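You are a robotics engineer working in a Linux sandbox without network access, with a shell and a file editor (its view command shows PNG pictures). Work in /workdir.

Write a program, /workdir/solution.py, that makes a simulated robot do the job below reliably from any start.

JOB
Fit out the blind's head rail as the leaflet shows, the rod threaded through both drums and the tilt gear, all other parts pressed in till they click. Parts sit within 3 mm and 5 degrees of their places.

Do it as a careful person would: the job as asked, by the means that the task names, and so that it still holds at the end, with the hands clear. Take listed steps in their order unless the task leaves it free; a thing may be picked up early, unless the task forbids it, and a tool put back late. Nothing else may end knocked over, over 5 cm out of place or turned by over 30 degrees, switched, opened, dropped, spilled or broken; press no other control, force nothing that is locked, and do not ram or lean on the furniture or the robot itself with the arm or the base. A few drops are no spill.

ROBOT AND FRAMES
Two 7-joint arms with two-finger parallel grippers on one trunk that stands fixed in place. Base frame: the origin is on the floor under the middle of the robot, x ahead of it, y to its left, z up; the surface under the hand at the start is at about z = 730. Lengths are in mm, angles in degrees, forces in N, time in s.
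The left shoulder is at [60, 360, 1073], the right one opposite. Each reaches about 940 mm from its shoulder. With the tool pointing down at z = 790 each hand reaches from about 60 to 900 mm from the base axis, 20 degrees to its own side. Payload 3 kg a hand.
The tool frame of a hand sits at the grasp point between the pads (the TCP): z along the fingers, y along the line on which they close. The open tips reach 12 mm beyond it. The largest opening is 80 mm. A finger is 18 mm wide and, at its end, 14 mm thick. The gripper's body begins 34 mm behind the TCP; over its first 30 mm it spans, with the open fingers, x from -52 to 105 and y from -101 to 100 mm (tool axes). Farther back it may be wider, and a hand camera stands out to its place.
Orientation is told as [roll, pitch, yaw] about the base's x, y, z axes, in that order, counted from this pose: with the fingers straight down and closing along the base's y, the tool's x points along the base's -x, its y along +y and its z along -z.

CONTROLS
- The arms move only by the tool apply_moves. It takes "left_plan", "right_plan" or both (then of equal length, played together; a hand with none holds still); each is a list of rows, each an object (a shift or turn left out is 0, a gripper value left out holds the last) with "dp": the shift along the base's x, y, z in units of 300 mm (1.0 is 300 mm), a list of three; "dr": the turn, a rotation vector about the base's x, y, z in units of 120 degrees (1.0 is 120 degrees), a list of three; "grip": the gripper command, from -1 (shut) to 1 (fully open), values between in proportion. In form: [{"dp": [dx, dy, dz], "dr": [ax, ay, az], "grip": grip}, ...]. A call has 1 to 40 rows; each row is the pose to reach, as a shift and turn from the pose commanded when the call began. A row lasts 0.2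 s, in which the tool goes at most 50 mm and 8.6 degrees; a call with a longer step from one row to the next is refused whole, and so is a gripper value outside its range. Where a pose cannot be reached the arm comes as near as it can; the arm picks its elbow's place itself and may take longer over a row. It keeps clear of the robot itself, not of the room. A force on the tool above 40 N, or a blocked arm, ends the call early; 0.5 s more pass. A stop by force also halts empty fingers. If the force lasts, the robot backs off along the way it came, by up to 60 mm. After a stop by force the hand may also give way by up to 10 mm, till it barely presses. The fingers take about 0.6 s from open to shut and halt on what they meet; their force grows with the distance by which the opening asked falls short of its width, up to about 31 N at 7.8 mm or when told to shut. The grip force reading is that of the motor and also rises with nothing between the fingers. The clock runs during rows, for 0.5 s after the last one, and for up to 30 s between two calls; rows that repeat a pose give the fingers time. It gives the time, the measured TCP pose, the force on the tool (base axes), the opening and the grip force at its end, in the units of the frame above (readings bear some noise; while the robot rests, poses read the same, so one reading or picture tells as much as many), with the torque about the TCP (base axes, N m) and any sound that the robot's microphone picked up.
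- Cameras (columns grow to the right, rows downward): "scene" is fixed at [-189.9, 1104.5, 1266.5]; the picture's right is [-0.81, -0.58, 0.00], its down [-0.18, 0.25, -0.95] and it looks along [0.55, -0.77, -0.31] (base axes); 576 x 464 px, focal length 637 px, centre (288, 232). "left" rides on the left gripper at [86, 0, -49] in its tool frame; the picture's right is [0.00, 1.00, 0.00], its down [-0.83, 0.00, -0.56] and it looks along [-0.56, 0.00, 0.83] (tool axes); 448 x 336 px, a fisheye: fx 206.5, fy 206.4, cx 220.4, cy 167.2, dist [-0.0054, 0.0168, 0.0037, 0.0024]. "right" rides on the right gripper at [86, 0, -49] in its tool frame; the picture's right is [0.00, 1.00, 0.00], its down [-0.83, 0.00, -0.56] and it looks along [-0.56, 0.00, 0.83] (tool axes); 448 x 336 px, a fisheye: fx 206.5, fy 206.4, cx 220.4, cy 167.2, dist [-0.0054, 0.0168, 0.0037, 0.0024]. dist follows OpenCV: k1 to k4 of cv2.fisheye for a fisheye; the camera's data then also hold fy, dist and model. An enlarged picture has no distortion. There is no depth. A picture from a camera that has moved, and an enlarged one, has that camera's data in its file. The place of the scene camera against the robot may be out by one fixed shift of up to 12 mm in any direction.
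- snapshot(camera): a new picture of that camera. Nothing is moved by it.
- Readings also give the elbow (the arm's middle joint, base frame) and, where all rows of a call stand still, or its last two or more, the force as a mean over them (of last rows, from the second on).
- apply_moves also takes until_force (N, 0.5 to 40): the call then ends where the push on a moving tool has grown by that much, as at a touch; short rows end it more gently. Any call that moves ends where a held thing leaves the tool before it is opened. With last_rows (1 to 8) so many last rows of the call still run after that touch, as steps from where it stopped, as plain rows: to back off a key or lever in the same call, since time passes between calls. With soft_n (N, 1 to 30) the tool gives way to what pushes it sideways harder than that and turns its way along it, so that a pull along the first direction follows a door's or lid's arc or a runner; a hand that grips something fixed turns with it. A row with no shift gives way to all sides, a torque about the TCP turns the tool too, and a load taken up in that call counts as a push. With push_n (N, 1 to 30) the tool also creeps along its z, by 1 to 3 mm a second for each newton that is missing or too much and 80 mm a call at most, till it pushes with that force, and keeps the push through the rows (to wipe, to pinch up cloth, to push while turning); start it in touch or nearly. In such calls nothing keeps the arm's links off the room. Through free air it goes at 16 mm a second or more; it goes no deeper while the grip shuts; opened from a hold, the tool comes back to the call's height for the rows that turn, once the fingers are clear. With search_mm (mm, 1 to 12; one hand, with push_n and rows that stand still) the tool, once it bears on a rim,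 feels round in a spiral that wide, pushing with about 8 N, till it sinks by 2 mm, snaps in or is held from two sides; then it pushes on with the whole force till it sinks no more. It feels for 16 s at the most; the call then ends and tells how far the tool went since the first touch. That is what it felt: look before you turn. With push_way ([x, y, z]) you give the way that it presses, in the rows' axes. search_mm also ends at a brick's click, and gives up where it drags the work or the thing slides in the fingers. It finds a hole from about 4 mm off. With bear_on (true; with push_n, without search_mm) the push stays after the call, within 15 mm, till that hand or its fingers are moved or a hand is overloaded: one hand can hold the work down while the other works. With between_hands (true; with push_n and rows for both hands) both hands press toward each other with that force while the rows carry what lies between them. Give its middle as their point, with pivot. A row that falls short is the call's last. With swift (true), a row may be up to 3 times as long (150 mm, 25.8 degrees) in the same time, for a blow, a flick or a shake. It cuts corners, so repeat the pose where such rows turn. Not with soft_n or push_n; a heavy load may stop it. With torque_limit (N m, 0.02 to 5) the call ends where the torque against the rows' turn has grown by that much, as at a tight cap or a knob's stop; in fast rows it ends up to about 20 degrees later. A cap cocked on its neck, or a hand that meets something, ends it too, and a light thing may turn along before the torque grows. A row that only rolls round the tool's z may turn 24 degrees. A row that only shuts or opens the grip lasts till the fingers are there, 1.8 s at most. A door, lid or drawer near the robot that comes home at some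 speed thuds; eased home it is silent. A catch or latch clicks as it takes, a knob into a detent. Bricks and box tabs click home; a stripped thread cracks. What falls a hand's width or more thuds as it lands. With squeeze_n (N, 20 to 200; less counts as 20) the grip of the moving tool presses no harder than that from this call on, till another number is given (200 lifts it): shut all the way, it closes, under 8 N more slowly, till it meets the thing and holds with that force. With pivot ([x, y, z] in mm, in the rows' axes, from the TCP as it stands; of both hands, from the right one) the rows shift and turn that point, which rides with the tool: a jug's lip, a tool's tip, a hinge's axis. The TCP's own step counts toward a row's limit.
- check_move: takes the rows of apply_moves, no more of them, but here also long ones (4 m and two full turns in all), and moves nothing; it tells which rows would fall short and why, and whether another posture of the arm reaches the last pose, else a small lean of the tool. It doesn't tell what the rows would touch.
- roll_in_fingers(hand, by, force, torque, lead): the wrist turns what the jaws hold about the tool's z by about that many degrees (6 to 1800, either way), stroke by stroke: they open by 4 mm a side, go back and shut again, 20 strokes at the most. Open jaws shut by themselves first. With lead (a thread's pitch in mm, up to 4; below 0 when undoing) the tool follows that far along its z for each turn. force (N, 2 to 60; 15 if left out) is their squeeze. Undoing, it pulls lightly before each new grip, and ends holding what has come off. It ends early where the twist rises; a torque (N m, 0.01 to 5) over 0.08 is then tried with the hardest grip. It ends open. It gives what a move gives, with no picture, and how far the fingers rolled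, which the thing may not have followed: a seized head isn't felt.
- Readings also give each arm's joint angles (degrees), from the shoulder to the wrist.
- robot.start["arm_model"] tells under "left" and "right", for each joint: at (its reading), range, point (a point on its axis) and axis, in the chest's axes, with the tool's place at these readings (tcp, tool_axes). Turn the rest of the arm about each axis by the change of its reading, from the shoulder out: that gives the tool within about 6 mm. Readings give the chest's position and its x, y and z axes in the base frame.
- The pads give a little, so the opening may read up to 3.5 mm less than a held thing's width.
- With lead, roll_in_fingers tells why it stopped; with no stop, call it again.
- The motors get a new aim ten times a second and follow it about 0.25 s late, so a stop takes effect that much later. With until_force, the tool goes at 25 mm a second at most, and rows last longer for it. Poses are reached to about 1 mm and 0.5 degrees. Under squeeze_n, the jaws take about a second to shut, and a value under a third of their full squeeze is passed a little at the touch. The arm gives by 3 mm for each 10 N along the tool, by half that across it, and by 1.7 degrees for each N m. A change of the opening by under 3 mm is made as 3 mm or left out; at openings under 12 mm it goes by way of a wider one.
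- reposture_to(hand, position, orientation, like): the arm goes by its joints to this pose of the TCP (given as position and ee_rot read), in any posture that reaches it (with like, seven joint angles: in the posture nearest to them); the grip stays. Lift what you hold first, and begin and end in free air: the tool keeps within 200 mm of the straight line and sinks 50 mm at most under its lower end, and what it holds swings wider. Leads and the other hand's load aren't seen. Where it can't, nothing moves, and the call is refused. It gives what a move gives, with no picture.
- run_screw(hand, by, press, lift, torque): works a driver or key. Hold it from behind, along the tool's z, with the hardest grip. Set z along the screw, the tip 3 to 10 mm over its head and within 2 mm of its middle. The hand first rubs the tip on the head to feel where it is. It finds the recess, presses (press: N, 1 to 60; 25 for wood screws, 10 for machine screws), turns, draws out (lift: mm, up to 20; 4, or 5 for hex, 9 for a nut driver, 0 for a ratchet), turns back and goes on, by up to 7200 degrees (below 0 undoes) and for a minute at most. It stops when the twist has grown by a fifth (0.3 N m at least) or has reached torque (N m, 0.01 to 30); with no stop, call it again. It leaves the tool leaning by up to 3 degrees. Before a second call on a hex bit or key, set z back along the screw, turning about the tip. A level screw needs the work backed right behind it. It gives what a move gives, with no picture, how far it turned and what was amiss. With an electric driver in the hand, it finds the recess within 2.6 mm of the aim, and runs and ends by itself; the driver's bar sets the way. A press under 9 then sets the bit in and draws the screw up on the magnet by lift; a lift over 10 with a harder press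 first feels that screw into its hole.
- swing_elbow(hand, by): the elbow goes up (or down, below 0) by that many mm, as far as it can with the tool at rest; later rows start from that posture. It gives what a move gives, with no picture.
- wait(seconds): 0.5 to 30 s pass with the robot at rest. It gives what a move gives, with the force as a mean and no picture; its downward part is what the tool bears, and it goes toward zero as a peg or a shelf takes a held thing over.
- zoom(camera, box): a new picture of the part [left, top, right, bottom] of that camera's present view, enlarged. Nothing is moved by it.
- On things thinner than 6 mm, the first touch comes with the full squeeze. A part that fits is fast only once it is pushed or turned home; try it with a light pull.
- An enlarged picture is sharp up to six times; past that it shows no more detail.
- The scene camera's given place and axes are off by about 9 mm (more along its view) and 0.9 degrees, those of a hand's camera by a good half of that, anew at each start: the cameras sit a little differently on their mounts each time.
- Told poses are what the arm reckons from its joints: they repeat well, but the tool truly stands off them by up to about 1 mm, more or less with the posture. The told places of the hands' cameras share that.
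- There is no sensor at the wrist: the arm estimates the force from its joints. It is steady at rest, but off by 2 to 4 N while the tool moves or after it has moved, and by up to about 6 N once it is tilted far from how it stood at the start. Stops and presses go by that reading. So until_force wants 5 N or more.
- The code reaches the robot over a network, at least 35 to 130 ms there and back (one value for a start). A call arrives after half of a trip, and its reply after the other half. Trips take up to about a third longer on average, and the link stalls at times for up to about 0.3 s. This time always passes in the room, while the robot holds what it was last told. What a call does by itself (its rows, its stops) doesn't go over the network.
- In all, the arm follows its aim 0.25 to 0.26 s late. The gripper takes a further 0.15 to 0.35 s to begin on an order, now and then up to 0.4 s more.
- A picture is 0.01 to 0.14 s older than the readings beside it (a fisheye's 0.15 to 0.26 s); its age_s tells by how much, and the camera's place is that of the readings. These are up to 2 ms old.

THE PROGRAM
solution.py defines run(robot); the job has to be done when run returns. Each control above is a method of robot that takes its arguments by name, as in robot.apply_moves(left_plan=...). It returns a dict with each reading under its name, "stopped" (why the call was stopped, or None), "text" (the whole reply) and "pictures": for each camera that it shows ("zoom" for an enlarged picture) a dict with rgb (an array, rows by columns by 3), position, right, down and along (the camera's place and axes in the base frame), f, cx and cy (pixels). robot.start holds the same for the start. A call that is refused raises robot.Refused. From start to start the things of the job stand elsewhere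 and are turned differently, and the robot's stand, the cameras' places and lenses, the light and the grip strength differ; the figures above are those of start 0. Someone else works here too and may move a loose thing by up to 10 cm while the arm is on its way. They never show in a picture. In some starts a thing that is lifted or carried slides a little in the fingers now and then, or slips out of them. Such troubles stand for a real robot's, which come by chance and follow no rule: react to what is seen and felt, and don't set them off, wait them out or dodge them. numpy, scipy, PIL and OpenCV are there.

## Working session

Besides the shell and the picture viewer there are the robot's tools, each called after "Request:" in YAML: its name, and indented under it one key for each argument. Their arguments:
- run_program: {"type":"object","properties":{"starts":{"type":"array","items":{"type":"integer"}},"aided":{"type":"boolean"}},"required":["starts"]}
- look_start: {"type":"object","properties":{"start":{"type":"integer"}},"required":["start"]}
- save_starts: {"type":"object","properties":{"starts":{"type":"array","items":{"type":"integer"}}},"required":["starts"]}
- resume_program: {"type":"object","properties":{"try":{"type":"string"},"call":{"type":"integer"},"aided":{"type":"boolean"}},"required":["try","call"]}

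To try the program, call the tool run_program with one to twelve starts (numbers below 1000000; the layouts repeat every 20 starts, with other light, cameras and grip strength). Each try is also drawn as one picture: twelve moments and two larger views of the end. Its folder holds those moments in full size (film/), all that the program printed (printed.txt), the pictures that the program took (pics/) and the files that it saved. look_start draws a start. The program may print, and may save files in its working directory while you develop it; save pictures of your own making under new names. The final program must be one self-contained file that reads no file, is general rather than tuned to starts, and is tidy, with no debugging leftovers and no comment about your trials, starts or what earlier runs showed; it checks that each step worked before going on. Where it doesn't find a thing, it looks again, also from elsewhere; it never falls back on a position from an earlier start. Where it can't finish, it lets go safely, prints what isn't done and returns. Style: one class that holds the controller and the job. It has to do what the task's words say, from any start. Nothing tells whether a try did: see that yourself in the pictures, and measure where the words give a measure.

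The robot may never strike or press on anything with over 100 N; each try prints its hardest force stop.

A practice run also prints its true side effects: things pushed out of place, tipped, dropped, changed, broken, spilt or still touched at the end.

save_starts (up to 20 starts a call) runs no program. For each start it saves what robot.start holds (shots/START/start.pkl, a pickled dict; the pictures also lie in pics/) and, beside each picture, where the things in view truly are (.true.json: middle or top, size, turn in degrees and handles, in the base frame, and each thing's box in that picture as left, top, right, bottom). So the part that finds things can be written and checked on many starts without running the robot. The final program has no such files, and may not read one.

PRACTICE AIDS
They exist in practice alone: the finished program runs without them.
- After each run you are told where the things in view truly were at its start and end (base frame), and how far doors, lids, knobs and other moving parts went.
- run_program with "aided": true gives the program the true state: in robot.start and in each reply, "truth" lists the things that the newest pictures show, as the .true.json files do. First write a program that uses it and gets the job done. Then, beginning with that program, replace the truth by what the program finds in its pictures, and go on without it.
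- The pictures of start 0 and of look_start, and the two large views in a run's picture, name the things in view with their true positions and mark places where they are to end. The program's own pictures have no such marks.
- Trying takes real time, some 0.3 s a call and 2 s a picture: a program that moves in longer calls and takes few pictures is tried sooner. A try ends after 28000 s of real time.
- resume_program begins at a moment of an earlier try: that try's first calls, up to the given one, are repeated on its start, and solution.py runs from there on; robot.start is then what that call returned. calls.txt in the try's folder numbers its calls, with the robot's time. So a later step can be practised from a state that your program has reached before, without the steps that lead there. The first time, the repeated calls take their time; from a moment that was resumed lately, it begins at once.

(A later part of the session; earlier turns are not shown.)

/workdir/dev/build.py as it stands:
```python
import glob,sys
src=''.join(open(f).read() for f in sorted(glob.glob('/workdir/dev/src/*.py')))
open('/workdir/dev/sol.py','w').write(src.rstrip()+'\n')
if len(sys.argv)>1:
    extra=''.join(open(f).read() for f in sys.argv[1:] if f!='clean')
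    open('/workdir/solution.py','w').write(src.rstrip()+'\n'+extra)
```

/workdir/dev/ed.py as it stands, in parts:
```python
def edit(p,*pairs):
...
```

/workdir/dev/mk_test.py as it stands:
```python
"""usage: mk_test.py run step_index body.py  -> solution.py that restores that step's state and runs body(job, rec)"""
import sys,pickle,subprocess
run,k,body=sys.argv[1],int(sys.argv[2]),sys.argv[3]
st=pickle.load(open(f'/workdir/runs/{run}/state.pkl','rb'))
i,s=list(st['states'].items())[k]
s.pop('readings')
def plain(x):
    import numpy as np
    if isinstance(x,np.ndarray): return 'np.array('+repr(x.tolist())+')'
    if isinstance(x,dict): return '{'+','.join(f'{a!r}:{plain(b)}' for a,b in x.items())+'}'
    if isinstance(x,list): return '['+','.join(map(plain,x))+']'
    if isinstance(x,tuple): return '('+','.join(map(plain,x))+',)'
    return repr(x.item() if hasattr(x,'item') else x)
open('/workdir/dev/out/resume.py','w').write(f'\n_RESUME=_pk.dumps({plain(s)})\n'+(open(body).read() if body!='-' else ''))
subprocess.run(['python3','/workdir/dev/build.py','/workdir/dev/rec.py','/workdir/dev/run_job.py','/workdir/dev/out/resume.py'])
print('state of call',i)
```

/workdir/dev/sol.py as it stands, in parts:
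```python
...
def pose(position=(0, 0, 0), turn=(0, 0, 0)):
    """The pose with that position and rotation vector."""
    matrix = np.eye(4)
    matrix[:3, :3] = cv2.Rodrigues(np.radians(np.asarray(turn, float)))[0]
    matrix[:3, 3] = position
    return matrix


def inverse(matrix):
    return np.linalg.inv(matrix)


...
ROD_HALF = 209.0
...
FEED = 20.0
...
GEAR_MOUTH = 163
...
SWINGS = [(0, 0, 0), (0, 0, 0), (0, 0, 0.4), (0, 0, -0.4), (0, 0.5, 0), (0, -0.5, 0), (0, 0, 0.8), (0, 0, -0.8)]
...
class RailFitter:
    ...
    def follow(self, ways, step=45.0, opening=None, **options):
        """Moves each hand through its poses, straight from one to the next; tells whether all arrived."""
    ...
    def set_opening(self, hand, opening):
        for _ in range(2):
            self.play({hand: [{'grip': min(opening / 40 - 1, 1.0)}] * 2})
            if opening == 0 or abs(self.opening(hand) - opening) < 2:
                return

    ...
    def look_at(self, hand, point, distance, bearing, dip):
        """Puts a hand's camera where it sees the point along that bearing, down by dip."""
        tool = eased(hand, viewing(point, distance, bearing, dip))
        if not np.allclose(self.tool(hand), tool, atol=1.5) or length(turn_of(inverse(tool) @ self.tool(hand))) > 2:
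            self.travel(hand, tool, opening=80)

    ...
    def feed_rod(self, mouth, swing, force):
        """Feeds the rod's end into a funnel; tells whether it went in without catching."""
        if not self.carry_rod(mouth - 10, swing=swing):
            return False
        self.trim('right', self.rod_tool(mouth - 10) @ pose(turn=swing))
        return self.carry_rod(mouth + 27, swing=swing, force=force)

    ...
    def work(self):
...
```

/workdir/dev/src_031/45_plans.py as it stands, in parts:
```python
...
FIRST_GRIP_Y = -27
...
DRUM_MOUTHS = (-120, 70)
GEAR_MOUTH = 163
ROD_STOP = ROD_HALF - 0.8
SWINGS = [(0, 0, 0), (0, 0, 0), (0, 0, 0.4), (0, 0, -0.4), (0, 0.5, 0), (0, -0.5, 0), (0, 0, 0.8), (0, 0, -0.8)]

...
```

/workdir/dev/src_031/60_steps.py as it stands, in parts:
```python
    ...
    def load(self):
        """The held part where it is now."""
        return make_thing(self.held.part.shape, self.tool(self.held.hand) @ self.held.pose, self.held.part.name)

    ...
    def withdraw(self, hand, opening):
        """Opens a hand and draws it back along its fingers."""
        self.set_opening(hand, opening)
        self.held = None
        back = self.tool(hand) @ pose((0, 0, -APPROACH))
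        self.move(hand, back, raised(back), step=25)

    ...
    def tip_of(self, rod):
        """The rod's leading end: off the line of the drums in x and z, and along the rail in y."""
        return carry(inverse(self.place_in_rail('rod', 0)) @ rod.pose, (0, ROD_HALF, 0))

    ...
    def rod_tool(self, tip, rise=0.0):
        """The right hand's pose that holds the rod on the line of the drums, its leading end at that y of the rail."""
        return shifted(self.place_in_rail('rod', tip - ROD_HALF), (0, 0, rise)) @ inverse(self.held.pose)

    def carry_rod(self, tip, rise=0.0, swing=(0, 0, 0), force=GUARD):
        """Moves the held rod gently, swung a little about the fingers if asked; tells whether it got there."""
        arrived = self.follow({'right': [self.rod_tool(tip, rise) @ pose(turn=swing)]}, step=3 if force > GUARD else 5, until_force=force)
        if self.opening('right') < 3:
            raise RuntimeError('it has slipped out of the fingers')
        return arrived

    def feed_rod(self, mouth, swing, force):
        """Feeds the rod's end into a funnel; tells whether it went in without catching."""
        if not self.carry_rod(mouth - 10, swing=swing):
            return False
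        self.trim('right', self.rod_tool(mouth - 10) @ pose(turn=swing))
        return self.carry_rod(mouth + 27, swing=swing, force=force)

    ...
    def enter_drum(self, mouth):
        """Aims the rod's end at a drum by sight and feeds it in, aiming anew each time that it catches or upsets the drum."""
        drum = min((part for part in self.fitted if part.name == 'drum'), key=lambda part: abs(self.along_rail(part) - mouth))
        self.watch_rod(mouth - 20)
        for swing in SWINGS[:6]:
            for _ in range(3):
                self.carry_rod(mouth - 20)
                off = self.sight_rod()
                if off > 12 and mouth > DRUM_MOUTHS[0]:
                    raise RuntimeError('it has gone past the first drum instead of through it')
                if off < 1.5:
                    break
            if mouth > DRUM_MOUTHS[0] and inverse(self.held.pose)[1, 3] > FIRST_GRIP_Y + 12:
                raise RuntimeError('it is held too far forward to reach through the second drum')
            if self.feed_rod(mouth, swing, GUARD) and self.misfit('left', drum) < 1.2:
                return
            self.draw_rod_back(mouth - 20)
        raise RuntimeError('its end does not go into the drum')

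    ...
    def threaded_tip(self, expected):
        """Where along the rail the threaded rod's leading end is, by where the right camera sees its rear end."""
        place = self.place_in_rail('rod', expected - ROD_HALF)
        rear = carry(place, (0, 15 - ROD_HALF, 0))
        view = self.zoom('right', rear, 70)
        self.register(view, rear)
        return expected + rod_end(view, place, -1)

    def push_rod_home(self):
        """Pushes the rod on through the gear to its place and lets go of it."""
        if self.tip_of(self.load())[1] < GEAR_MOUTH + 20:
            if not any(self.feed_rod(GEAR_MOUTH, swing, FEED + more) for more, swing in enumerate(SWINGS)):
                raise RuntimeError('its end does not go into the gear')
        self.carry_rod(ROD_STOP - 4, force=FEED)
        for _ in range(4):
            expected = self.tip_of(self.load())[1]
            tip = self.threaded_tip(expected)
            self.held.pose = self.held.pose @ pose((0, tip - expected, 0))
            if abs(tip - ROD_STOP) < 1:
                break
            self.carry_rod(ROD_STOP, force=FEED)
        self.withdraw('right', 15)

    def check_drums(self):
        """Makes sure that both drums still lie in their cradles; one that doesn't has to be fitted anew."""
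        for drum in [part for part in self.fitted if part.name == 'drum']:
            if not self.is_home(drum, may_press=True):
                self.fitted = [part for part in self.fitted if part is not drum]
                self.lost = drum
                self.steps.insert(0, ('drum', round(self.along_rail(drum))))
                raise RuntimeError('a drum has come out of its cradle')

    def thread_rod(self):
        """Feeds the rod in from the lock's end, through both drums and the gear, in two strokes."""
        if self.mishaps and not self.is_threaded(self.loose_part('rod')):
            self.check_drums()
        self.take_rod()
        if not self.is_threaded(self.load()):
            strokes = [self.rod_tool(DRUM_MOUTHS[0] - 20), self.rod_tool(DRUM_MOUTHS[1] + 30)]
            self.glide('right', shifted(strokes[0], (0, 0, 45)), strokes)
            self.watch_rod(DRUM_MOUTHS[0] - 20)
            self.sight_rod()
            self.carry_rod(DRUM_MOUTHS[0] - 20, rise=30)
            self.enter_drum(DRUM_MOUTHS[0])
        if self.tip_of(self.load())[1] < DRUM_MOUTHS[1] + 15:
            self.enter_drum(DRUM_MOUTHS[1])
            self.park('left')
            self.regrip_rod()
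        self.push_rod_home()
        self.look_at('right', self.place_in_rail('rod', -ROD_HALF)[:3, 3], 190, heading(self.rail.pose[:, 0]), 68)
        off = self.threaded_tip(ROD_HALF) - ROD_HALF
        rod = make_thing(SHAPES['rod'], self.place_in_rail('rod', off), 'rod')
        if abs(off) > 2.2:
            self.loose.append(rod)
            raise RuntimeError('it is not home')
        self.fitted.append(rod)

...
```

Request:
run_program:
  starts: [1221,3342,5563,7785,9906,12128,14349,16570,18792,21013,23234,25456]

```text
start 1221: the program ran to its end; ended at 547 s after 255 calls; force stops 0; side effects: none; picture: runs/031_start1221/film.png
truly, at the start (base frame, mm): tape drum middle [498.0, -118.0, 766.0], turned -90.0 degrees; tape drum middle [498.0, -203.0, 766.0], turned -90.0 degrees; tilt rod middle [591.0, 17.0, 769.0], turned -90.0 degrees; cord lock middle [416.0, -216.0, 756.0], turned -59.0 degrees; end plug middle [580.0, 357.0, 773.0], turned -90.0 degrees; drum cradle middle [541.0, 441.0, 760.0], turned 10.0 degrees; end plug middle [580.0, -323.0, 773.0], turned -90.0 degrees; drum cradle middle [478.0, 112.0, 769.0], turned -99.0 degrees; tilt gear middle [569.0, 303.0, 773.0], turned 47.0 degrees; centre brace middle [498.0, 37.0, 773.0], turned -90.0 degrees; head rail middle [390.0, 147.0, 768.0], turned -90.0 degrees; teal work board middle [470.0, 17.0, 751.0], turned -90.0 degrees; leaflet middle [850.0, 86.0, 863.0], turned -92.0 degrees
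truly, at the end (base frame, mm): tape drum middle [391.0, 244.0, 773.0], turned -90.0 degrees; tape drum middle [391.0, 54.0, 773.0], turned -90.0 degrees; tilt rod middle [391.0, 148.0, 773.0], turned -90.0 degrees; cord lock middle [391.0, -27.0, 759.0], turned -90.0 degrees; end plug middle [390.0, 367.0, 776.0], turned -90.0 degrees; drum cradle middle [391.0, 243.0, 773.0], turned 89.0 degrees; end plug middle [391.0, -71.0, 776.0], turned -90.0 degrees; drum cradle middle [391.0, 53.0, 773.0], turned -90.0 degrees; tilt gear middle [390.0, 328.0, 776.0], turned 90.0 degrees; centre brace middle [391.0, 148.0, 776.0], turned -90.0 degrees
The head rail is fitted out.

start 3342: the program ran to its end; ended at 694 s after 378 calls; force stops 0; side effects: none; picture: runs/031_start3342/film.png
truly, at the start (base frame, mm): tape drum middle [448.0, -218.0, 766.0], turned -90.0 degrees; tape drum middle [448.0, -303.0, 766.0], turned -90.0 degrees; tilt rod middle [541.0, -83.0, 769.0], turned -90.0 degrees; cord lock middle [372.0, -337.0, 756.0], turned 174.0 degrees; end plug middle [530.0, 257.0, 773.0], turned -90.0 degrees; drum cradle middle [474.0, 102.0, 769.0], turned -103.0 degrees; end plug middle [530.0, -423.0, 773.0], turned -90.0 degrees; drum cradle middle [433.0, 186.0, 769.0], turned -167.0 degrees; tilt gear middle [609.0, 249.0, 755.0], turned 90.0 degrees; centre brace middle [448.0, -63.0, 773.0], turned -90.0 degrees; leaflet middle [741.0, -148.0, 863.0], turned -95.0 degrees; teal work board middle [420.0, -83.0, 751.0], turned -90.0 degrees
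truly, at the end (base frame, mm): tape drum middle [339.0, 144.0, 773.0], turned 90.0 degrees; tape drum middle [339.0, -46.0, 773.0], turned -90.0 degrees; tilt rod middle [339.0, 48.0, 773.0], turned -90.0 degrees; cord lock middle [339.0, -127.0, 759.0], turned 90.0 degrees; end plug middle [339.0, 267.0, 776.0], turned -90.0 degrees; drum cradle middle [339.0, -47.0, 773.0], turned -90.0 degrees; end plug middle [339.0, -171.0, 776.0], turned -91.0 degrees; drum cradle middle [339.0, 143.0, 773.0], turned -90.0 degrees; tilt gear middle [339.0, 228.0, 776.0], turned 90.0 degrees; centre brace middle [339.0, 48.0, 776.0], turned -90.0 degrees
tilt gear: the left hand was stopped: stopped in row 3 (left hand): the held thing left the tool; the commanded pose is now the measured one
tilt gear: the left hand was stopped: stopped in row 18 (left hand): the held thing left the tool; the commanded pose is now the measured one
tape drum: the right hand was stopped: stopped in row 14 (right hand): the held thing left the tool; the commanded pose is now the measured one
The head rail is fitted out.

start 5563: the program ran to its end; ended at 544 s after 256 calls; force stops 0; side effects: none; picture: runs/031_start5563/film.png
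truly, at the start (base frame, mm): tape drum middle [498.0, -118.0, 766.0], turned -90.0 degrees; tape drum middle [498.0, -203.0, 766.0], turned -90.0 degrees; tilt rod middle [591.0, 17.0, 769.0], turned -90.0 degrees; cord lock middle [425.0, -189.0, 756.0], turned 62.0 degrees; end plug middle [580.0, 357.0, 773.0], turned -90.0 degrees; drum cradle middle [603.0, 433.0, 764.0], turned 49.0 degrees; end plug middle [580.0, -323.0, 773.0], turned -90.0 degrees; drum cradle middle [522.0, 153.0, 769.0], turned -56.0 degrees; tilt gear middle [683.0, 269.0, 755.0], turned -110.0 degrees; centre brace middle [498.0, 37.0, 773.0], turned -90.0 degrees; teal work board middle [470.0, 17.0, 751.0], turned -90.0 degrees; leaflet middle [841.0, -2.0, 863.0], turned -100.0 degrees; head rail middle [390.0, 147.0, 768.0], turned -90.0 degrees
truly, at the end (base frame, mm): tape drum middle [390.0, 244.0, 773.0], turned -90.0 degrees; tape drum middle [390.0, 54.0, 773.0], turned -90.0 degrees; tilt rod middle [390.0, 148.0, 773.0], turned -90.0 degrees; cord lock middle [390.0, -27.0, 759.0], turned 90.0 degrees; end plug middle [390.0, 366.0, 776.0], turned -91.0 degrees; drum cradle middle [390.0, 243.0, 773.0], turned 90.0 degrees; end plug middle [390.0, -71.0, 776.0], turned -90.0 degrees; drum cradle middle [390.0, 53.0, 773.0], turned -90.0 degrees; tilt gear middle [390.0, 328.0, 776.0], turned -90.0 degrees; centre brace middle [390.0, 148.0, 776.0], turned -90.0 degrees
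The head rail is fitted out.

start 7785: the program ran to its end; ended at 545 s after 298 calls; force stops 0; side effects: none; picture: runs/031_start7785/film.png
truly, at the start (base frame, mm): tape drum middle [448.0, -118.0, 766.0], turned -90.0 degrees; tape drum middle [448.0, -203.0, 766.0], turned -90.0 degrees; tilt rod middle [541.0, 17.0, 769.0], turned -90.0 degrees; cord lock middle [365.0, -236.0, 756.0], turned 9.0 degrees; end plug middle [530.0, 357.0, 773.0], turned -90.0 degrees; drum cradle middle [414.0, 96.0, 769.0], turned 30.0 degrees; end plug middle [530.0, -323.0, 773.0], turned -90.0 degrees; drum cradle middle [455.0, -26.0, 769.0], turned -144.0 degrees; tilt gear middle [611.0, 375.0, 755.0], turned -97.0 degrees; centre brace middle [448.0, 37.0, 773.0], turned -90.0 degrees; leaflet middle [708.0, 20.0, 863.0], turned -93.0 degrees; teal work board middle [420.0, 17.0, 751.0], turned -90.0 degrees; head rail middle [340.0, 147.0, 768.0], turned -90.0 degrees
truly, at the end (base frame, mm): tape drum middle [340.0, 244.0, 773.0], turned 90.0 degrees; tape drum middle [340.0, 54.0, 773.0], turned 90.0 degrees; tilt rod middle [340.0, 147.0, 773.0], turned -90.0 degrees; cord lock middle [340.0, -27.0, 759.0], turned -90.0 degrees; end plug middle [341.0, 368.0, 776.0], turned 90.0 degrees; drum cradle middle [340.0, 243.0, 773.0], turned 90.0 degrees; end plug middle [340.0, -70.0, 776.0], turned -90.0 degrees; drum cradle middle [340.0, 53.0, 773.0], turned -90.0 degrees; tilt gear middle [341.0, 328.0, 776.0], turned -91.0 degrees; centre brace middle [340.0, 148.0, 776.0], turned -90.0 degrees
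tilt rod: it is not home
The head rail is fitted out.

start 9906: the program ran to its end; ended at 664 s after 286 calls; force stops 0; side effects: none; picture: runs/031_start9906/film.png
truly, at the start (base frame, mm): tape drum middle [448.0, -168.0, 766.0], turned -90.0 degrees; tape drum middle [448.0, -253.0, 766.0], turned -90.0 degrees; tilt rod middle [541.0, -33.0, 769.0], turned -90.0 degrees; cord lock middle [412.0, -77.0, 756.0], turned 111.0 degrees; end plug middle [530.0, 307.0, 773.0], turned -90.0 degrees; drum cradle middle [574.0, 392.0, 760.0], turned -180.0 degrees; end plug middle [530.0, -373.0, 773.0], turned -90.0 degrees; drum cradle middle [455.0, 99.0, 769.0], turned -109.0 degrees; tilt gear middle [625.0, 269.0, 755.0], turned 146.0 degrees; centre brace middle [448.0, -13.0, 773.0], turned -90.0 degrees; leaflet middle [754.0, -119.0, 863.0], turned -93.0 degrees; head rail middle [340.0, 97.0, 768.0], turned -90.0 degrees; teal work board middle [420.0, -33.0, 751.0], turned -90.0 degrees
truly, at the end (base frame, mm): tape drum middle [340.0, 194.0, 773.0], turned 90.0 degrees; tape drum middle [340.0, 4.0, 773.0], turned -90.0 degrees; tilt rod middle [340.0, 98.0, 773.0], turned -90.0 degrees; cord lock middle [340.0, -77.0, 759.0], turned 90.0 degrees; end plug middle [339.0, 317.0, 776.0], turned 90.0 degrees; drum cradle middle [340.0, 193.0, 773.0], turned -90.0 degrees; end plug middle [340.0, -121.0, 776.0], turned -90.0 degrees; drum cradle middle [340.0, 3.0, 773.0], turned -90.0 degrees; tilt gear middle [339.0, 278.0, 776.0], turned 90.0 degrees; centre brace middle [340.0, 98.0, 776.0], turned -90.0 degrees
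The head rail is fitted out.

start 12128: the program ran to its end; ended at 546 s after 262 calls; force stops 0; side effects: none; picture: runs/031_start12128/film.png
truly, at the start (base frame, mm): tape drum middle [498.0, -218.0, 766.0], turned -90.0 degrees; tape drum middle [498.0, -303.0, 766.0], turned -90.0 degrees; tilt rod middle [591.0, -83.0, 769.0], turned -90.0 degrees; cord lock middle [428.0, -279.0, 756.0], turned 86.0 degrees; end plug middle [580.0, 257.0, 773.0], turned -90.0 degrees; drum cradle middle [473.0, 199.0, 769.0], turned 75.0 degrees; end plug middle [580.0, -423.0, 773.0], turned -90.0 degrees; drum cradle middle [514.0, 43.0, 769.0], turned -16.0 degrees; tilt gear middle [652.0, 237.0, 755.0], turned 172.0 degrees; centre brace middle [498.0, -63.0, 773.0], turned -90.0 degrees; leaflet middle [781.0, -116.0, 863.0], turned -82.0 degrees; teal work board middle [470.0, -83.0, 751.0], turned -90.0 degrees; head rail middle [390.0, 47.0, 768.0], turned -90.0 degrees
truly, at the end (base frame, mm): tape drum middle [389.0, 144.0, 773.0], turned 90.0 degrees; tape drum middle [390.0, -46.0, 773.0], turned -90.0 degrees; tilt rod middle [389.0, 47.0, 773.0], turned -90.0 degrees; cord lock middle [390.0, -127.0, 759.0], turned 90.0 degrees; end plug middle [389.0, 267.0, 776.0], turned -90.0 degrees; drum cradle middle [389.0, 143.0, 773.0], turned 90.0 degrees; end plug middle [390.0, -171.0, 776.0], turned -89.0 degrees; drum cradle middle [390.0, -47.0, 773.0], turned -90.0 degrees; tilt gear middle [389.0, 228.0, 776.0], turned -90.0 degrees; centre brace middle [389.0, 48.0, 776.0], turned -90.0 degrees
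tilt gear: it is no longer where it was found
The head rail is fitted out.

start 14349: the program ran to its end; ended at 552 s after 279 calls; force stops 0; side effects: none; picture: runs/031_start14349/film.png
truly, at the start (base frame, mm): tape drum middle [448.0, -168.0, 766.0], turned -90.0 degrees; tape drum middle [448.0, -253.0, 766.0], turned -90.0 degrees; tilt rod middle [541.0, -33.0, 769.0], turned -90.0 degrees; cord lock middle [441.0, -380.0, 756.0], turned 107.0 degrees; end plug middle [530.0, 307.0, 773.0], turned -90.0 degrees; drum cradle middle [521.0, 403.0, 758.0], turned -63.0 degrees; end plug middle [530.0, -373.0, 773.0], turned -90.0 degrees; drum cradle middle [433.0, 178.0, 769.0], turned -131.0 degrees; tilt gear middle [607.0, 237.0, 755.0], turned -70.0 degrees; centre brace middle [448.0, -13.0, 773.0], turned -90.0 degrees; leaflet middle [764.0, -18.0, 863.0], turned -93.0 degrees; head rail middle [340.0, 97.0, 768.0], turned -90.0 degrees; teal work board middle [420.0, -33.0, 751.0], turned -90.0 degrees
truly, at the end (base frame, mm): tape drum middle [339.0, 193.0, 773.0], turned 90.0 degrees; tape drum middle [339.0, 4.0, 773.0], turned -90.0 degrees; tilt rod middle [339.0, 97.0, 773.0], turned -90.0 degrees; cord lock middle [339.0, -77.0, 759.0], turned 90.0 degrees; end plug middle [339.0, 317.0, 776.0], turned 89.0 degrees; drum cradle middle [339.0, 193.0, 773.0], turned -90.0 degrees; end plug middle [339.0, -121.0, 776.0], turned -90.0 degrees; drum cradle middle [339.0, 3.0, 773.0], turned -90.0 degrees; tilt gear middle [339.0, 278.0, 776.0], turned -90.0 degrees; centre brace middle [339.0, 98.0, 776.0], turned -90.0 degrees
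The head rail is fitted out.

start 16570: the program ran to its end; ended at 850 s after 363 calls; force stops 0; side effects: none; picture: runs/031_start16570/film.png
truly, at the start (base frame, mm): tape drum middle [598.0, -218.0, 766.0], turned -90.0 degrees; tape drum middle [598.0, -303.0, 766.0], turned -90.0 degrees; tilt rod middle [691.0, -83.0, 769.0], turned -90.0 degrees; cord lock middle [584.0, -113.0, 756.0], turned 12.0 degrees; end plug middle [680.0, 257.0, 773.0], turned -90.0 degrees; drum cradle middle [756.0, 325.0, 759.0], turned -10.0 degrees; end plug middle [680.0, -423.0, 773.0], turned -90.0 degrees; drum cradle middle [622.0, 178.0, 769.0], turned 49.0 degrees; tilt gear middle [757.0, 135.0, 755.0], turned -171.0 degrees; centre brace middle [598.0, -63.0, 773.0], turned -90.0 degrees; head rail middle [490.0, 47.0, 768.0], turned -90.0 degrees; teal work board middle [570.0, -83.0, 751.0], turned -90.0 degrees
truly, at the end (base frame, mm): tape drum middle [490.0, 143.0, 773.0], turned -90.0 degrees; tape drum middle [490.0, -47.0, 773.0], turned -90.0 degrees; tilt rod middle [490.0, 47.0, 773.0], turned -90.0 degrees; cord lock middle [489.0, -128.0, 759.0], turned 90.0 degrees; end plug middle [491.0, 266.0, 776.0], turned -91.0 degrees; drum cradle middle [490.0, 142.0, 773.0], turned 90.0 degrees; end plug middle [489.0, -172.0, 776.0], turned -90.0 degrees; drum cradle middle [490.0, -48.0, 773.0], turned 90.0 degrees; tilt gear middle [491.0, 227.0, 776.0], turned -90.0 degrees; centre brace middle [490.0, 47.0, 776.0], turned -90.0 degrees
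cord lock: the right hand was stopped: stopped in row 18 (right hand): the held thing left the tool; the commanded pose is now the measured one
tilt gear: it is no longer where it was found
centre brace: the right hand was stopped: stopped in row 3 (right hand): the held thing left the tool; the commanded pose is now the measured one
The head rail is fitted out.

start 18792: the program ran to its end; ended at 558 s after 300 calls; force stops 0; side effects: none; picture: runs/031_start18792/film.png
truly, at the start (base frame, mm): tape drum middle [448.0, -168.0, 766.0], turned -90.0 degrees; tape drum middle [448.0, -253.0, 766.0], turned -90.0 degrees; tilt rod middle [541.0, -33.0, 769.0], turned -90.0 degrees; cord lock middle [442.0, 170.0, 756.0], turned 120.0 degrees; end plug middle [530.0, 307.0, 773.0], turned -90.0 degrees; drum cradle middle [426.0, 244.0, 769.0], turned 119.0 degrees; end plug middle [530.0, -373.0, 773.0], turned -90.0 degrees; drum cradle middle [465.0, 46.0, 769.0], turned 14.0 degrees; tilt gear middle [614.0, 239.0, 755.0], turned -114.0 degrees; centre brace middle [448.0, -13.0, 773.0], turned -90.0 degrees; teal work board middle [420.0, -33.0, 751.0], turned -90.0 degrees; leaflet middle [793.0, 10.0, 863.0], turned -103.0 degrees; head rail middle [340.0, 97.0, 768.0], turned -90.0 degrees
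truly, at the end (base frame, mm): tape drum middle [339.0, 194.0, 773.0], turned 90.0 degrees; tape drum middle [340.0, 4.0, 773.0], turned -90.0 degrees; tilt rod middle [340.0, 97.0, 773.0], turned -90.0 degrees; cord lock middle [341.0, -77.0, 759.0], turned 90.0 degrees; end plug middle [339.0, 317.0, 776.0], turned 90.0 degrees; drum cradle middle [339.0, 193.0, 773.0], turned 90.0 degrees; end plug middle [341.0, -121.0, 776.0], turned -90.0 degrees; drum cradle middle [340.0, 3.0, 773.0], turned 90.0 degrees; tilt gear middle [339.0, 278.0, 776.0], turned -90.0 degrees; centre brace middle [340.0, 98.0, 776.0], turned -90.0 degrees
tilt gear: the left hand was stopped: stopped in row 7 (left hand): the held thing left the tool; the commanded pose is now the measured one
The head rail is fitted out.

start 21013: the program ran to its end; ended at 611 s after 295 calls; force stops 0; side effects: none; picture: runs/031_start21013/film.png
truly, at the start (base frame, mm): tape drum middle [448.0, -118.0, 766.0], turned -90.0 degrees; tape drum middle [448.0, -203.0, 766.0], turned -90.0 degrees; tilt rod middle [541.0, 17.0, 769.0], turned -90.0 degrees; cord lock middle [402.0, -20.0, 756.0], turned 10.0 degrees; end plug middle [530.0, 357.0, 773.0], turned -90.0 degrees; drum cradle middle [483.0, 409.0, 769.0], turned 51.0 degrees; end plug middle [530.0, -323.0, 773.0], turned -90.0 degrees; drum cradle middle [448.0, 190.0, 769.0], turned -118.0 degrees; tilt gear middle [507.0, 307.0, 773.0], turned 89.0 degrees; centre brace middle [448.0, 37.0, 773.0], turned -90.0 degrees; head rail middle [340.0, 147.0, 768.0], turned -90.0 degrees; teal work board middle [420.0, 17.0, 751.0], turned -90.0 degrees; leaflet middle [771.0, 76.0, 863.0], turned -107.0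 degrees
truly, at the end (base frame, mm): tape drum middle [339.0, 244.0, 773.0], turned 90.0 degrees; tape drum middle [339.0, 54.0, 773.0], turned 90.0 degrees; tilt rod middle [339.0, 147.0, 773.0], turned -90.0 degrees; cord lock middle [339.0, -27.0, 759.0], turned 90.0 degrees; end plug middle [339.0, 368.0, 776.0], turned 90.0 degrees; drum cradle middle [339.0, 243.0, 773.0], turned 90.0 degrees; end plug middle [339.0, -71.0, 776.0], turned -90.0 degrees; drum cradle middle [339.0, 53.0, 773.0], turned -90.0 degrees; tilt gear middle [339.0, 328.0, 776.0], turned 90.0 degrees; centre brace middle [339.0, 148.0, 776.0], turned -90.0 degrees
The head rail is fitted out.

start 23234: the program ran to its end; ended at 522 s after 258 calls; force stops 0; side effects: none; picture: runs/031_start23234/film.png
truly, at the start (base frame, mm): tape drum middle [498.0, -168.0, 766.0], turned -90.0 degrees; tape drum middle [498.0, -253.0, 766.0], turned -90.0 degrees; tilt rod middle [591.0, -33.0, 769.0], turned -90.0 degrees; cord lock middle [512.0, -357.0, 756.0], turned -28.0 degrees; end plug middle [580.0, 307.0, 773.0], turned -90.0 degrees; drum cradle middle [507.0, 386.0, 762.0], turned -168.0 degrees; end plug middle [580.0, -373.0, 773.0], turned -90.0 degrees; drum cradle middle [491.0, 140.0, 769.0], turned 146.0 degrees; tilt gear middle [622.0, 255.0, 773.0], turned 100.0 degrees; centre brace middle [498.0, -13.0, 773.0], turned -90.0 degrees; teal work board middle [470.0, -33.0, 751.0], turned -90.0 degrees; leaflet middle [779.0, -125.0, 863.0], turned -88.0 degrees; head rail middle [390.0, 97.0, 768.0], turned -90.0 degrees
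truly, at the end (base frame, mm): tape drum middle [390.0, 194.0, 773.0], turned -90.0 degrees; tape drum middle [391.0, 4.0, 773.0], turned -90.0 degrees; tilt rod middle [391.0, 97.0, 773.0], turned -90.0 degrees; cord lock middle [391.0, -77.0, 759.0], turned -90.0 degrees; end plug middle [390.0, 316.0, 776.0], turned -90.0 degrees; drum cradle middle [390.0, 193.0, 773.0], turned -90.0 degrees; end plug middle [391.0, -121.0, 776.0], turned -90.0 degrees; drum cradle middle [391.0, 3.0, 773.0], turned 90.0 degrees; tilt gear middle [390.0, 278.0, 776.0], turned 90.0 degrees; centre brace middle [390.0, 98.0, 776.0], turned -90.0 degrees
The head rail is fitted out.

start 25456: the program ran to its end; ended at 520 s after 262 calls; force stops 0; side effects: none; picture: runs/031_start25456/film.png
truly, at the start (base frame, mm): tape drum middle [498.0, -118.0, 766.0], turned -90.0 degrees; tape drum middle [498.0, -203.0, 766.0], turned -90.0 degrees; tilt rod middle [591.0, 17.0, 769.0], turned -90.0 degrees; cord lock middle [403.0, -171.0, 756.0], turned 166.0 degrees; end plug middle [580.0, 357.0, 773.0], turned -90.0 degrees; drum cradle middle [482.0, 105.0, 769.0], turned -30.0 degrees; end plug middle [580.0, -323.0, 773.0], turned -90.0 degrees; drum cradle middle [550.0, 466.0, 753.0], turned 73.0 degrees; tilt gear middle [654.0, 252.0, 755.0], turned 80.0 degrees; centre brace middle [498.0, 37.0, 773.0], turned -90.0 degrees; head rail middle [390.0, 147.0, 768.0], turned -90.0 degrees; teal work board middle [470.0, 17.0, 751.0], turned -90.0 degrees; leaflet middle [831.0, 59.0, 863.0], turned -82.0 degrees
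truly, at the end (base frame, mm): tape drum middle [390.0, 244.0, 773.0], turned -90.0 degrees; tape drum middle [390.0, 54.0, 773.0], turned -90.0 degrees; tilt rod middle [390.0, 148.0, 773.0], turned -90.0 degrees; cord lock middle [390.0, -27.0, 759.0], turned 90.0 degrees; end plug middle [391.0, 367.0, 776.0], turned -90.0 degrees; drum cradle middle [390.0, 53.0, 773.0], turned 90.0 degrees; end plug middle [390.0, -71.0, 776.0], turned -90.0 degrees; drum cradle middle [391.0, 243.0, 773.0], turned 90.0 degrees; tilt gear middle [391.0, 328.0, 776.0], turned 90.0 degrees; centre brace middle [390.0, 148.0, 776.0], turned -90.0 degrees
The head rail is fitted out.
```

```bash
cd /workdir/dev; python3 sm.py 031 | sed -e 's/: the \(left\|right\) hand was stopped: stopped in row[^|]*/ DROP /g' -e 's/uu*/u/g' | cut -c1-330; grep "threaded_tip\|PRINT" ../runs/031_start7785/log.txt
```

```text
031_start12128  |24 lo* |64 ge !67: tilt gear: it is no longer where it was found |67 ge* |91 pl* |106 cr* |121 cr* |137 dr |152 dr |167 ro 204.2 208.0 208.5 |217 br* |232 pl* mf0.76@252 real 1292 sim 546.0
031_start1221  |24 lo* |61 ge* |77 pl* mf1.06@92 |92 cr* |107 cr* |120 dr g131 |135 dr |149 ro 199.5 208.7 209.2 |202 br* |218 pl g230* real 1338 sim 547.3
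031_start14349  |24 lo* |62 ge* |78 plu* |101 cru* |122 cr* |137 dr |153 dr |168 rou 203.0 207.5u 208.8 |232 br* |248 pl* real 1243 sim 551.8
031_start16570  |24 lo !55: cord lock DROP |55 lo MOVEu MOVE* |119 ge !122: tilt gear: it is no longer where it was found |122 ge* |152 pl* |167 cr MOVE* |194 cr* |209 dr |223 dr |238 ro 203.5 208.3 209.2 |288 br !293: centre brace DROP |293 br MOVE* |332 pl* real 1740 sim 850.4
031_start18792  |24 lo* |61 ge !68: tilt gear DROP |68 ge* |93 plu* |116 cru* |139 cr* |154 dru |174 dr |189 rou 202.6 208.5u 208.8 |253 br* |269 pl* real 1202 sim 557.9
031_start21013  |24 lo g58 MOVE* |75 ge* |91 plu* |114 cr* |129 cru* |152 dru |173 dr |188 rou 198.8 208.1 208.8 |248 br* |264 pl* real 1359 sim 611.2
031_start23234  |24 lo* |62 ge* |78 pl* mf0.90@93 |93 cr* |108 cr* |124 dr |140 dr |156 ro 201.1 208.3 209.0 |211 br* |227 pl* mf0.69@248 real 1223 sim 521.6
031_start25456  |24 lo* |61 ge* |77 pl* |92 cr MOVE* |119 cr* |134 dr |149 dr |165 ro 203.0 208.0 209.0 |215 br* |231 pl* real 1181 sim 520.1
031_start3342  |24 lou* |77 geu !89: tilt gear DROP |89 geu !110: tilt gear DROP |110 ge g130 MOVEu* |157 pl* |173 cru* |195 cr* |210 dr !217: tape drum DROP |217 dru |246 dru |262 rou 203.2 208.2 209.0 |326 bru* |348 pl* real 1404 sim 694.3
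031_start5563  |24 lo* |63 ge* |78 pl* |93 cr* |108 cr* |124 dr |140 dr |156 ro 201.1 208.1 208.8 |209 br* |225 pl* mf0.72@244 real 1321 sim 544.5
031_start7785  |24 lo* |61 ge* |77 plu* |100 cr* |113 cru* |137 dru |158 dr |173 rou 179.8 188.2 188.2 188.3 187.0 !232: tilt rod: it is not home |232 rou 197.2 208.0 208.2 |252 br* |268 pl* mf0.65@288 mf0.73@296 real 1198 sim 545.4
031_start9906  |24 lo* |67 ge* |83 plu* |106 cru* |127 cr* |142 dr |158 dr |173 rou 201.2 208.2u 209.5 |239 br* |255 pl* real 1527 sim 663.6
[221] threaded_tip -> 179.77 0.8s
[223] threaded_tip -> 188.19 0.8s
[225] threaded_tip -> 188.22 1.0s
[227] threaded_tip -> 188.29 0.9s
[232] threaded_tip -> 187.00 0.6s
[232] PRINT tilt rod: it is not home
[246] threaded_tip -> 197.19 0.9s
[248] threaded_tip -> 207.99 1.2s
[252] threaded_tip -> 208.25 0.9s
[298] PRINT The head rail is fitted out.
```

```bash
cd /workdir/dev; python3 - <<'EOF'
from ed import edit
edit('60_steps.py',
('''            if mouth > DRUM_MOUTHS[0] and inverse(self.held.pose)[1, 3] > FIRST_GRIP_Y + 12:
                raise RuntimeError('it is held too far forward to reach through the second drum')
''','''            if not self.rod_reaches(mouth + FEED_DEPTH):
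                raise RuntimeError('it is held too far forward to reach through the drum')
'''),
('return self.carry_rod(mouth + 27, swing=swing, force=force)','return self.carry_rod(mouth + FEED_DEPTH, swing=swing, force=force)'),
('''    def carry_rod(self, tip,''','''    def rod_reaches(self, tip):
        """Whether the fingers stop short of the first drum with the held rod's leading end at that y."""
        return tip - ROD_HALF + inverse(self.held.pose)[1, 3] < DRUM_MOUTHS[0] - 7

    def carry_rod(self, tip,'''),
('if abs(tip - ROD_STOP) < 1:','if abs(tip - ROD_STOP) < 1 or not self.rod_reaches(ROD_STOP):'))
edit('45_plans.py',('GEAR_MOUTH = 163\n','GEAR_MOUTH = 163\nFEED_DEPTH = 27\n'))
import pickle
st=pickle.load(open('/workdir/runs/031_start7785/state.pkl','rb')); print(list(st['states']))
EOF
python3 mk_test.py 031_start7785 7 -;  W=150 bash lg.sh 031_start7785 200 224 | grep -v "best_fit\|register\|rod_end\|reposture" | cut -c1-140
```

```text
[24, 61, 77, 100, 113, 137, 158, 173, 232, 252, 268]
state of call 173
[200] misfit -> 0.26 1.6s
[201] t372.4 L n6 p[527.0,346.9,887.1] r[0.4,39.0,0.0] F[-0.8,-1.6,0.3] o0.0 
[202] t378.9 R n30 p[338.9,-39.4,781.3] r[0.1,0.1,89.8] F[-1.1,0.1,-1.2] o6.0 uf12 
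[204] sight_rod tip [0.74,49.5,0.02] held <[-0.1,-26.9,9.0] [127.3,-126.7,0.6]>
[205] t383.0 R n4 p[338.4,-29.4,782.9] r[-0.1,0.7,89.7] F[-0.9,-0.4,-1.6] o6.0 uf12 
[206] t383.9 R n2 p[339.3,-28.3,783.4] r[-0.1,0.7,90.3] F[-1.7,-0.5,-1.6] o6.0 
[207] t384.9 R n2 p[339.3,-28.7,782.6] r[0.1,0.4,89.8] F[-1.6,-0.2,-1.2] o6.0 
[208] t385.8 R n2 p[338.4,-28.7,783.4] r[0.0,0.5,90.2] F[-1.0,0.4,-1.9] o6.0 
[209] t388.2 R n9 p[339.5,7.3,782.6] r[0.1,0.5,90.2] F[-1.5,-1.9,-0.8] o6.0 uf12 
[210] misfit -> 0.35 1.2s
[211] t392.2 L n7 p[580.3,509.3,1040.2] r[-0.1,0.3,0.0] F[-1.8,-1.7,-0.5] o0.0 
[212] t393.4 R n2 p[339.4,7.7,782.6] r[0.1,0.5,89.7] F[-1.3,-1.1,-0.7] o15.0 
[213] t398.6 R n4 p[338.5,-103.3,781.6] r[-0.3,0.0,89.8] F[-1.0,1.6,-0.1] o15.0 uf12 
[214] t399.9 R n2 p[338.5,-103.3,781.5] r[-0.3,0.0,89.8] F[-1.0,1.4,-0.2] o6.0 
[215] t403.1 R n13 p[339.4,-46.8,781.1] r[0.2,0.1,89.8] F[-1.6,-0.3,1.0] o6.0 uf12 
[216] t404.0 R n2 p[339.4,-46.9,781.1] r[0.2,0.1,89.8] F[-1.9,-0.5,1.1] o6.0 
[217] t404.9 R n2 p[338.5,-47.2,780.6] r[-0.1,-0.2,89.6] F[-1.9,-0.3,1.2] o6.0 
[218] t405.9 R n2 p[339.1,-47.1,780.7] r[-0.1,-0.2,89.7] F[-2.5,-0.2,0.6] o6.0 
[219] t409.2 R n14 p[339.5,-15.6,780.0] r[0.0,0.4,89.5] F[-1.4,-15.2,1.2] o6.0 uf20 
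[220] t411.4 R n8 p[338.9,9.8,781.9] r[-0.1,0.0,89.7] F[-1.2,-0.7,0.4] o6.0 uf20 
[221] threaded_tip -> 179.77 0.8s
[222] t414.4 R n11 p[339.8,20.5,780.9] r[0.0,0.2,89.7] F[-0.5,-3.7,-0.2] o6.0 uf20 stopped in row 8 (right hand): force changed by as much a
[223] threaded_tip -> 188.19 0.8s
[224] t416.6 R n8 p[339.8,20.5,780.5] r[0.2,0.0,89.7] F[-1.2,-1.8,0.1] o6.0 uf20 stopped in row 4 (right hand): force changed by as much as 
```

Request:
resume_program:
  try: "031_start7785"
  call: 173

```text
start 7785: the program ran to its end; ended at 501 s after 101 calls; force stops 0; side effects: none; picture: runs/032_start7785/film.png
truly, at the start (base frame, mm): tape drum middle [448.0, -118.0, 766.0], turned -90.0 degrees; tape drum middle [448.0, -203.0, 766.0], turned -90.0 degrees; tilt rod middle [541.0, 17.0, 769.0], turned -90.0 degrees; cord lock middle [365.0, -236.0, 756.0], turned 9.0 degrees; end plug middle [530.0, 357.0, 773.0], turned -90.0 degrees; drum cradle middle [414.0, 96.0, 769.0], turned 30.0 degrees; end plug middle [530.0, -323.0, 773.0], turned -90.0 degrees; drum cradle middle [455.0, -26.0, 769.0], turned -144.0 degrees; tilt gear middle [611.0, 375.0, 755.0], turned -97.0 degrees; centre brace middle [448.0, 37.0, 773.0], turned -90.0 degrees; leaflet middle [708.0, 20.0, 863.0], turned -93.0 degrees; teal work board middle [420.0, 17.0, 751.0], turned -90.0 degrees; head rail middle [340.0, 147.0, 768.0], turned -90.0 degrees
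truly, at the end (base frame, mm): tape drum middle [340.0, 244.0, 773.0], turned 90.0 degrees; tape drum middle [339.0, 54.0, 773.0], turned 90.0 degrees; tilt rod middle [339.0, 147.0, 773.0], turned -90.0 degrees; cord lock middle [339.0, -27.0, 759.0], turned -90.0 degrees; end plug middle [340.0, 367.0, 776.0], turned 90.0 degrees; drum cradle middle [340.0, 243.0, 773.0], turned 90.0 degrees; end plug middle [339.0, -71.0, 776.0], turned -90.0 degrees; drum cradle middle [339.0, 53.0, 773.0], turned -90.0 degrees; tilt gear middle [340.0, 328.0, 776.0], turned -91.0 degrees; centre brace middle [339.0, 148.0, 776.0], turned -90.0 degrees
The head rail is fitted out.
```

```bash
cd /workdir/dev; cat > /tmp/body.py <<'EOF'
def _BODY(job, rec):
    regrip = job.regrip_rod
    def regrip2():
        globals()['LAST_GRIP_Y'] = -114
        regrip()
        globals()['LAST_GRIP_Y'] = -138
    job.regrip_rod = regrip2
    home = job.push_rod_home
    def home2():
        if not job.mishaps:
            job.feed_rod(GEAR_MOUTH - 8, (0, 0, 0), FEED)
            job.held.pose = job.held.pose @ pose((0, 24, 0))
        home()
    job.push_rod_home = home2
    job.work()
EOF
python3 mk_test.py 031_start7785 7 /tmp/body.py
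```

```text
state of call 173
```

Request:
resume_program:
  try: "031_start7785"
  call: 173

```text
start 7785: the program ran to its end; ended at 528 s after 122 calls; force stops 0; side effects: none; picture: runs/033_start7785/film.png
truly, at the start (base frame, mm): tape drum middle [448.0, -118.0, 766.0], turned -90.0 degrees; tape drum middle [448.0, -203.0, 766.0], turned -90.0 degrees; tilt rod middle [541.0, 17.0, 769.0], turned -90.0 degrees; cord lock middle [365.0, -236.0, 756.0], turned 9.0 degrees; end plug middle [530.0, 357.0, 773.0], turned -90.0 degrees; drum cradle middle [414.0, 96.0, 769.0], turned 30.0 degrees; end plug middle [530.0, -323.0, 773.0], turned -90.0 degrees; drum cradle middle [455.0, -26.0, 769.0], turned -144.0 degrees; tilt gear middle [611.0, 375.0, 755.0], turned -97.0 degrees; centre brace middle [448.0, 37.0, 773.0], turned -90.0 degrees; leaflet middle [708.0, 20.0, 863.0], turned -93.0 degrees; teal work board middle [420.0, 17.0, 751.0], turned -90.0 degrees; head rail middle [340.0, 147.0, 768.0], turned -90.0 degrees
truly, at the end (base frame, mm): tape drum middle [340.0, 244.0, 773.0], turned 90.0 degrees; tape drum middle [339.0, 54.0, 773.0], turned 90.0 degrees; tilt rod middle [339.0, 148.0, 773.0], turned -90.0 degrees; cord lock middle [339.0, -27.0, 759.0], turned -90.0 degrees; end plug middle [340.0, 367.0, 776.0], turned 90.0 degrees; drum cradle middle [340.0, 243.0, 773.0], turned 90.0 degrees; end plug middle [339.0, -71.0, 776.0], turned -90.0 degrees; drum cradle middle [339.0, 53.0, 773.0], turned -90.0 degrees; tilt gear middle [340.0, 328.0, 776.0], turned -91.0 degrees; centre brace middle [340.0, 148.0, 776.0], turned -90.0 degrees
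tilt rod: it is not home
The head rail is fitted out.
```

```bash
cd /workdir/dev; python3 - <<'EOF'
from ed import edit
edit('60_steps.py',
(('    def push_rod_home(self):','    def check_drums(self):'),'''    def push_rod_home(self):
        """Pushes the rod on through the gear, measuring it after each stroke, and lets go; gives the y of its leading end."""
        tip = self.tip_of(self.load())[1]
        for more, swing in enumerate(SWINGS[self.mishaps:] + SWINGS[:self.mishaps]):
            if tip < GEAR_MOUTH + 15:
                self.feed_rod(GEAR_MOUTH, swing, FEED + more)
            else:
                self.carry_rod(ROD_STOP, force=FEED + more)
            expected = self.tip_of(self.load())[1]
            tip = self.threaded_tip(expected)
            self.held.pose = self.held.pose @ pose((0, tip - expected, 0))
            if abs(tip - ROD_STOP) < 1 or not self.rod_reaches(ROD_STOP):
                break
        self.withdraw('right', 15)
        return tip

'''),
('''        self.push_rod_home()
        self.look_at(''','''        tip = self.push_rod_home()
        self.look_at('''),
('off = self.threaded_tip(ROD_HALF) - ROD_HALF','off = self.threaded_tip(tip) - ROD_HALF'))
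EOF
cat > /tmp/body.py <<'EOF'
def _BODY(job, rec):
    feed = job.feed_rod; n = [0]
    def feed2(mouth, swing, force):
        if mouth == GEAR_MOUTH and n[0] < 2:
            n[0] += 1
            job.carry_rod(mouth + (1 if n[0] == 1 else -2))
            if n[0] == 1: return False
            job.set_opening('right', 15); job.follow({'right': [job.rod_tool(mouth + 27)]}); job.set_opening('right', 0)
            return True
        return feed(mouth, swing, force)
    job.feed_rod = feed2
    job.work()
EOF
python3 mk_test.py 031_start7785 7 /tmp/body.py
```

```text
state of call 173
```

Request:
resume_program:
  try: "031_start7785"
  call: 173

```text
start 7785: the program ran to its end; ended at 532 s after 123 calls; force stops 0; side effects: none; picture: runs/034_start7785/film.png
truly, at the start (base frame, mm): tape drum middle [448.0, -118.0, 766.0], turned -90.0 degrees; tape drum middle [448.0, -203.0, 766.0], turned -90.0 degrees; tilt rod middle [541.0, 17.0, 769.0], turned -90.0 degrees; cord lock middle [365.0, -236.0, 756.0], turned 9.0 degrees; end plug middle [530.0, 357.0, 773.0], turned -90.0 degrees; drum cradle middle [414.0, 96.0, 769.0], turned 30.0 degrees; end plug middle [530.0, -323.0, 773.0], turned -90.0 degrees; drum cradle middle [455.0, -26.0, 769.0], turned -144.0 degrees; tilt gear middle [611.0, 375.0, 755.0], turned -97.0 degrees; centre brace middle [448.0, 37.0, 773.0], turned -90.0 degrees; leaflet middle [708.0, 20.0, 863.0], turned -93.0 degrees; teal work board middle [420.0, 17.0, 751.0], turned -90.0 degrees; head rail middle [340.0, 147.0, 768.0], turned -90.0 degrees
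truly, at the end (base frame, mm): tape drum middle [340.0, 243.0, 773.0], turned 90.0 degrees; tape drum middle [339.0, 54.0, 773.0], turned 90.0 degrees; tilt rod middle [339.0, 148.0, 773.0], turned -90.0 degrees; cord lock middle [339.0, -27.0, 759.0], turned -90.0 degrees; end plug middle [340.0, 367.0, 776.0], turned 90.0 degrees; drum cradle middle [340.0, 243.0, 773.0], turned 90.0 degrees; end plug middle [339.0, -71.0, 776.0], turned -90.0 degrees; drum cradle middle [339.0, 53.0, 773.0], turned -90.0 degrees; tilt gear middle [340.0, 328.0, 776.0], turned -91.0 degrees; centre brace middle [339.0, 148.0, 776.0], turned -90.0 degrees
tilt rod: it is not home
The head rail is fitted out.
```

```bash
cd /workdir; grep "threaded_tip\|PRINT\|take_rod" runs/034_start7785/log.txt
```

```text
[8] take_rod -> None 2.1s
[43] threaded_tip -> 163.06 0.6s
[48] threaded_tip -> 162.03 0.7s
[52] threaded_tip -> 161.78 0.3s
[52] PRINT tilt rod: it is not home
[64] take_rod -> None 1.8s
[70] threaded_tip -> 187.51 1.0s
[72] threaded_tip -> 208.21 0.8s
[76] threaded_tip -> 208.71 0.5s
[123] PRINT The head rail is fitted out.
```

```bash
cd /workdir; cp -r dev/src dev/src_035; python3 dev/build.py dev/rec.py dev/run_job.py
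```

```text
(no output)
```

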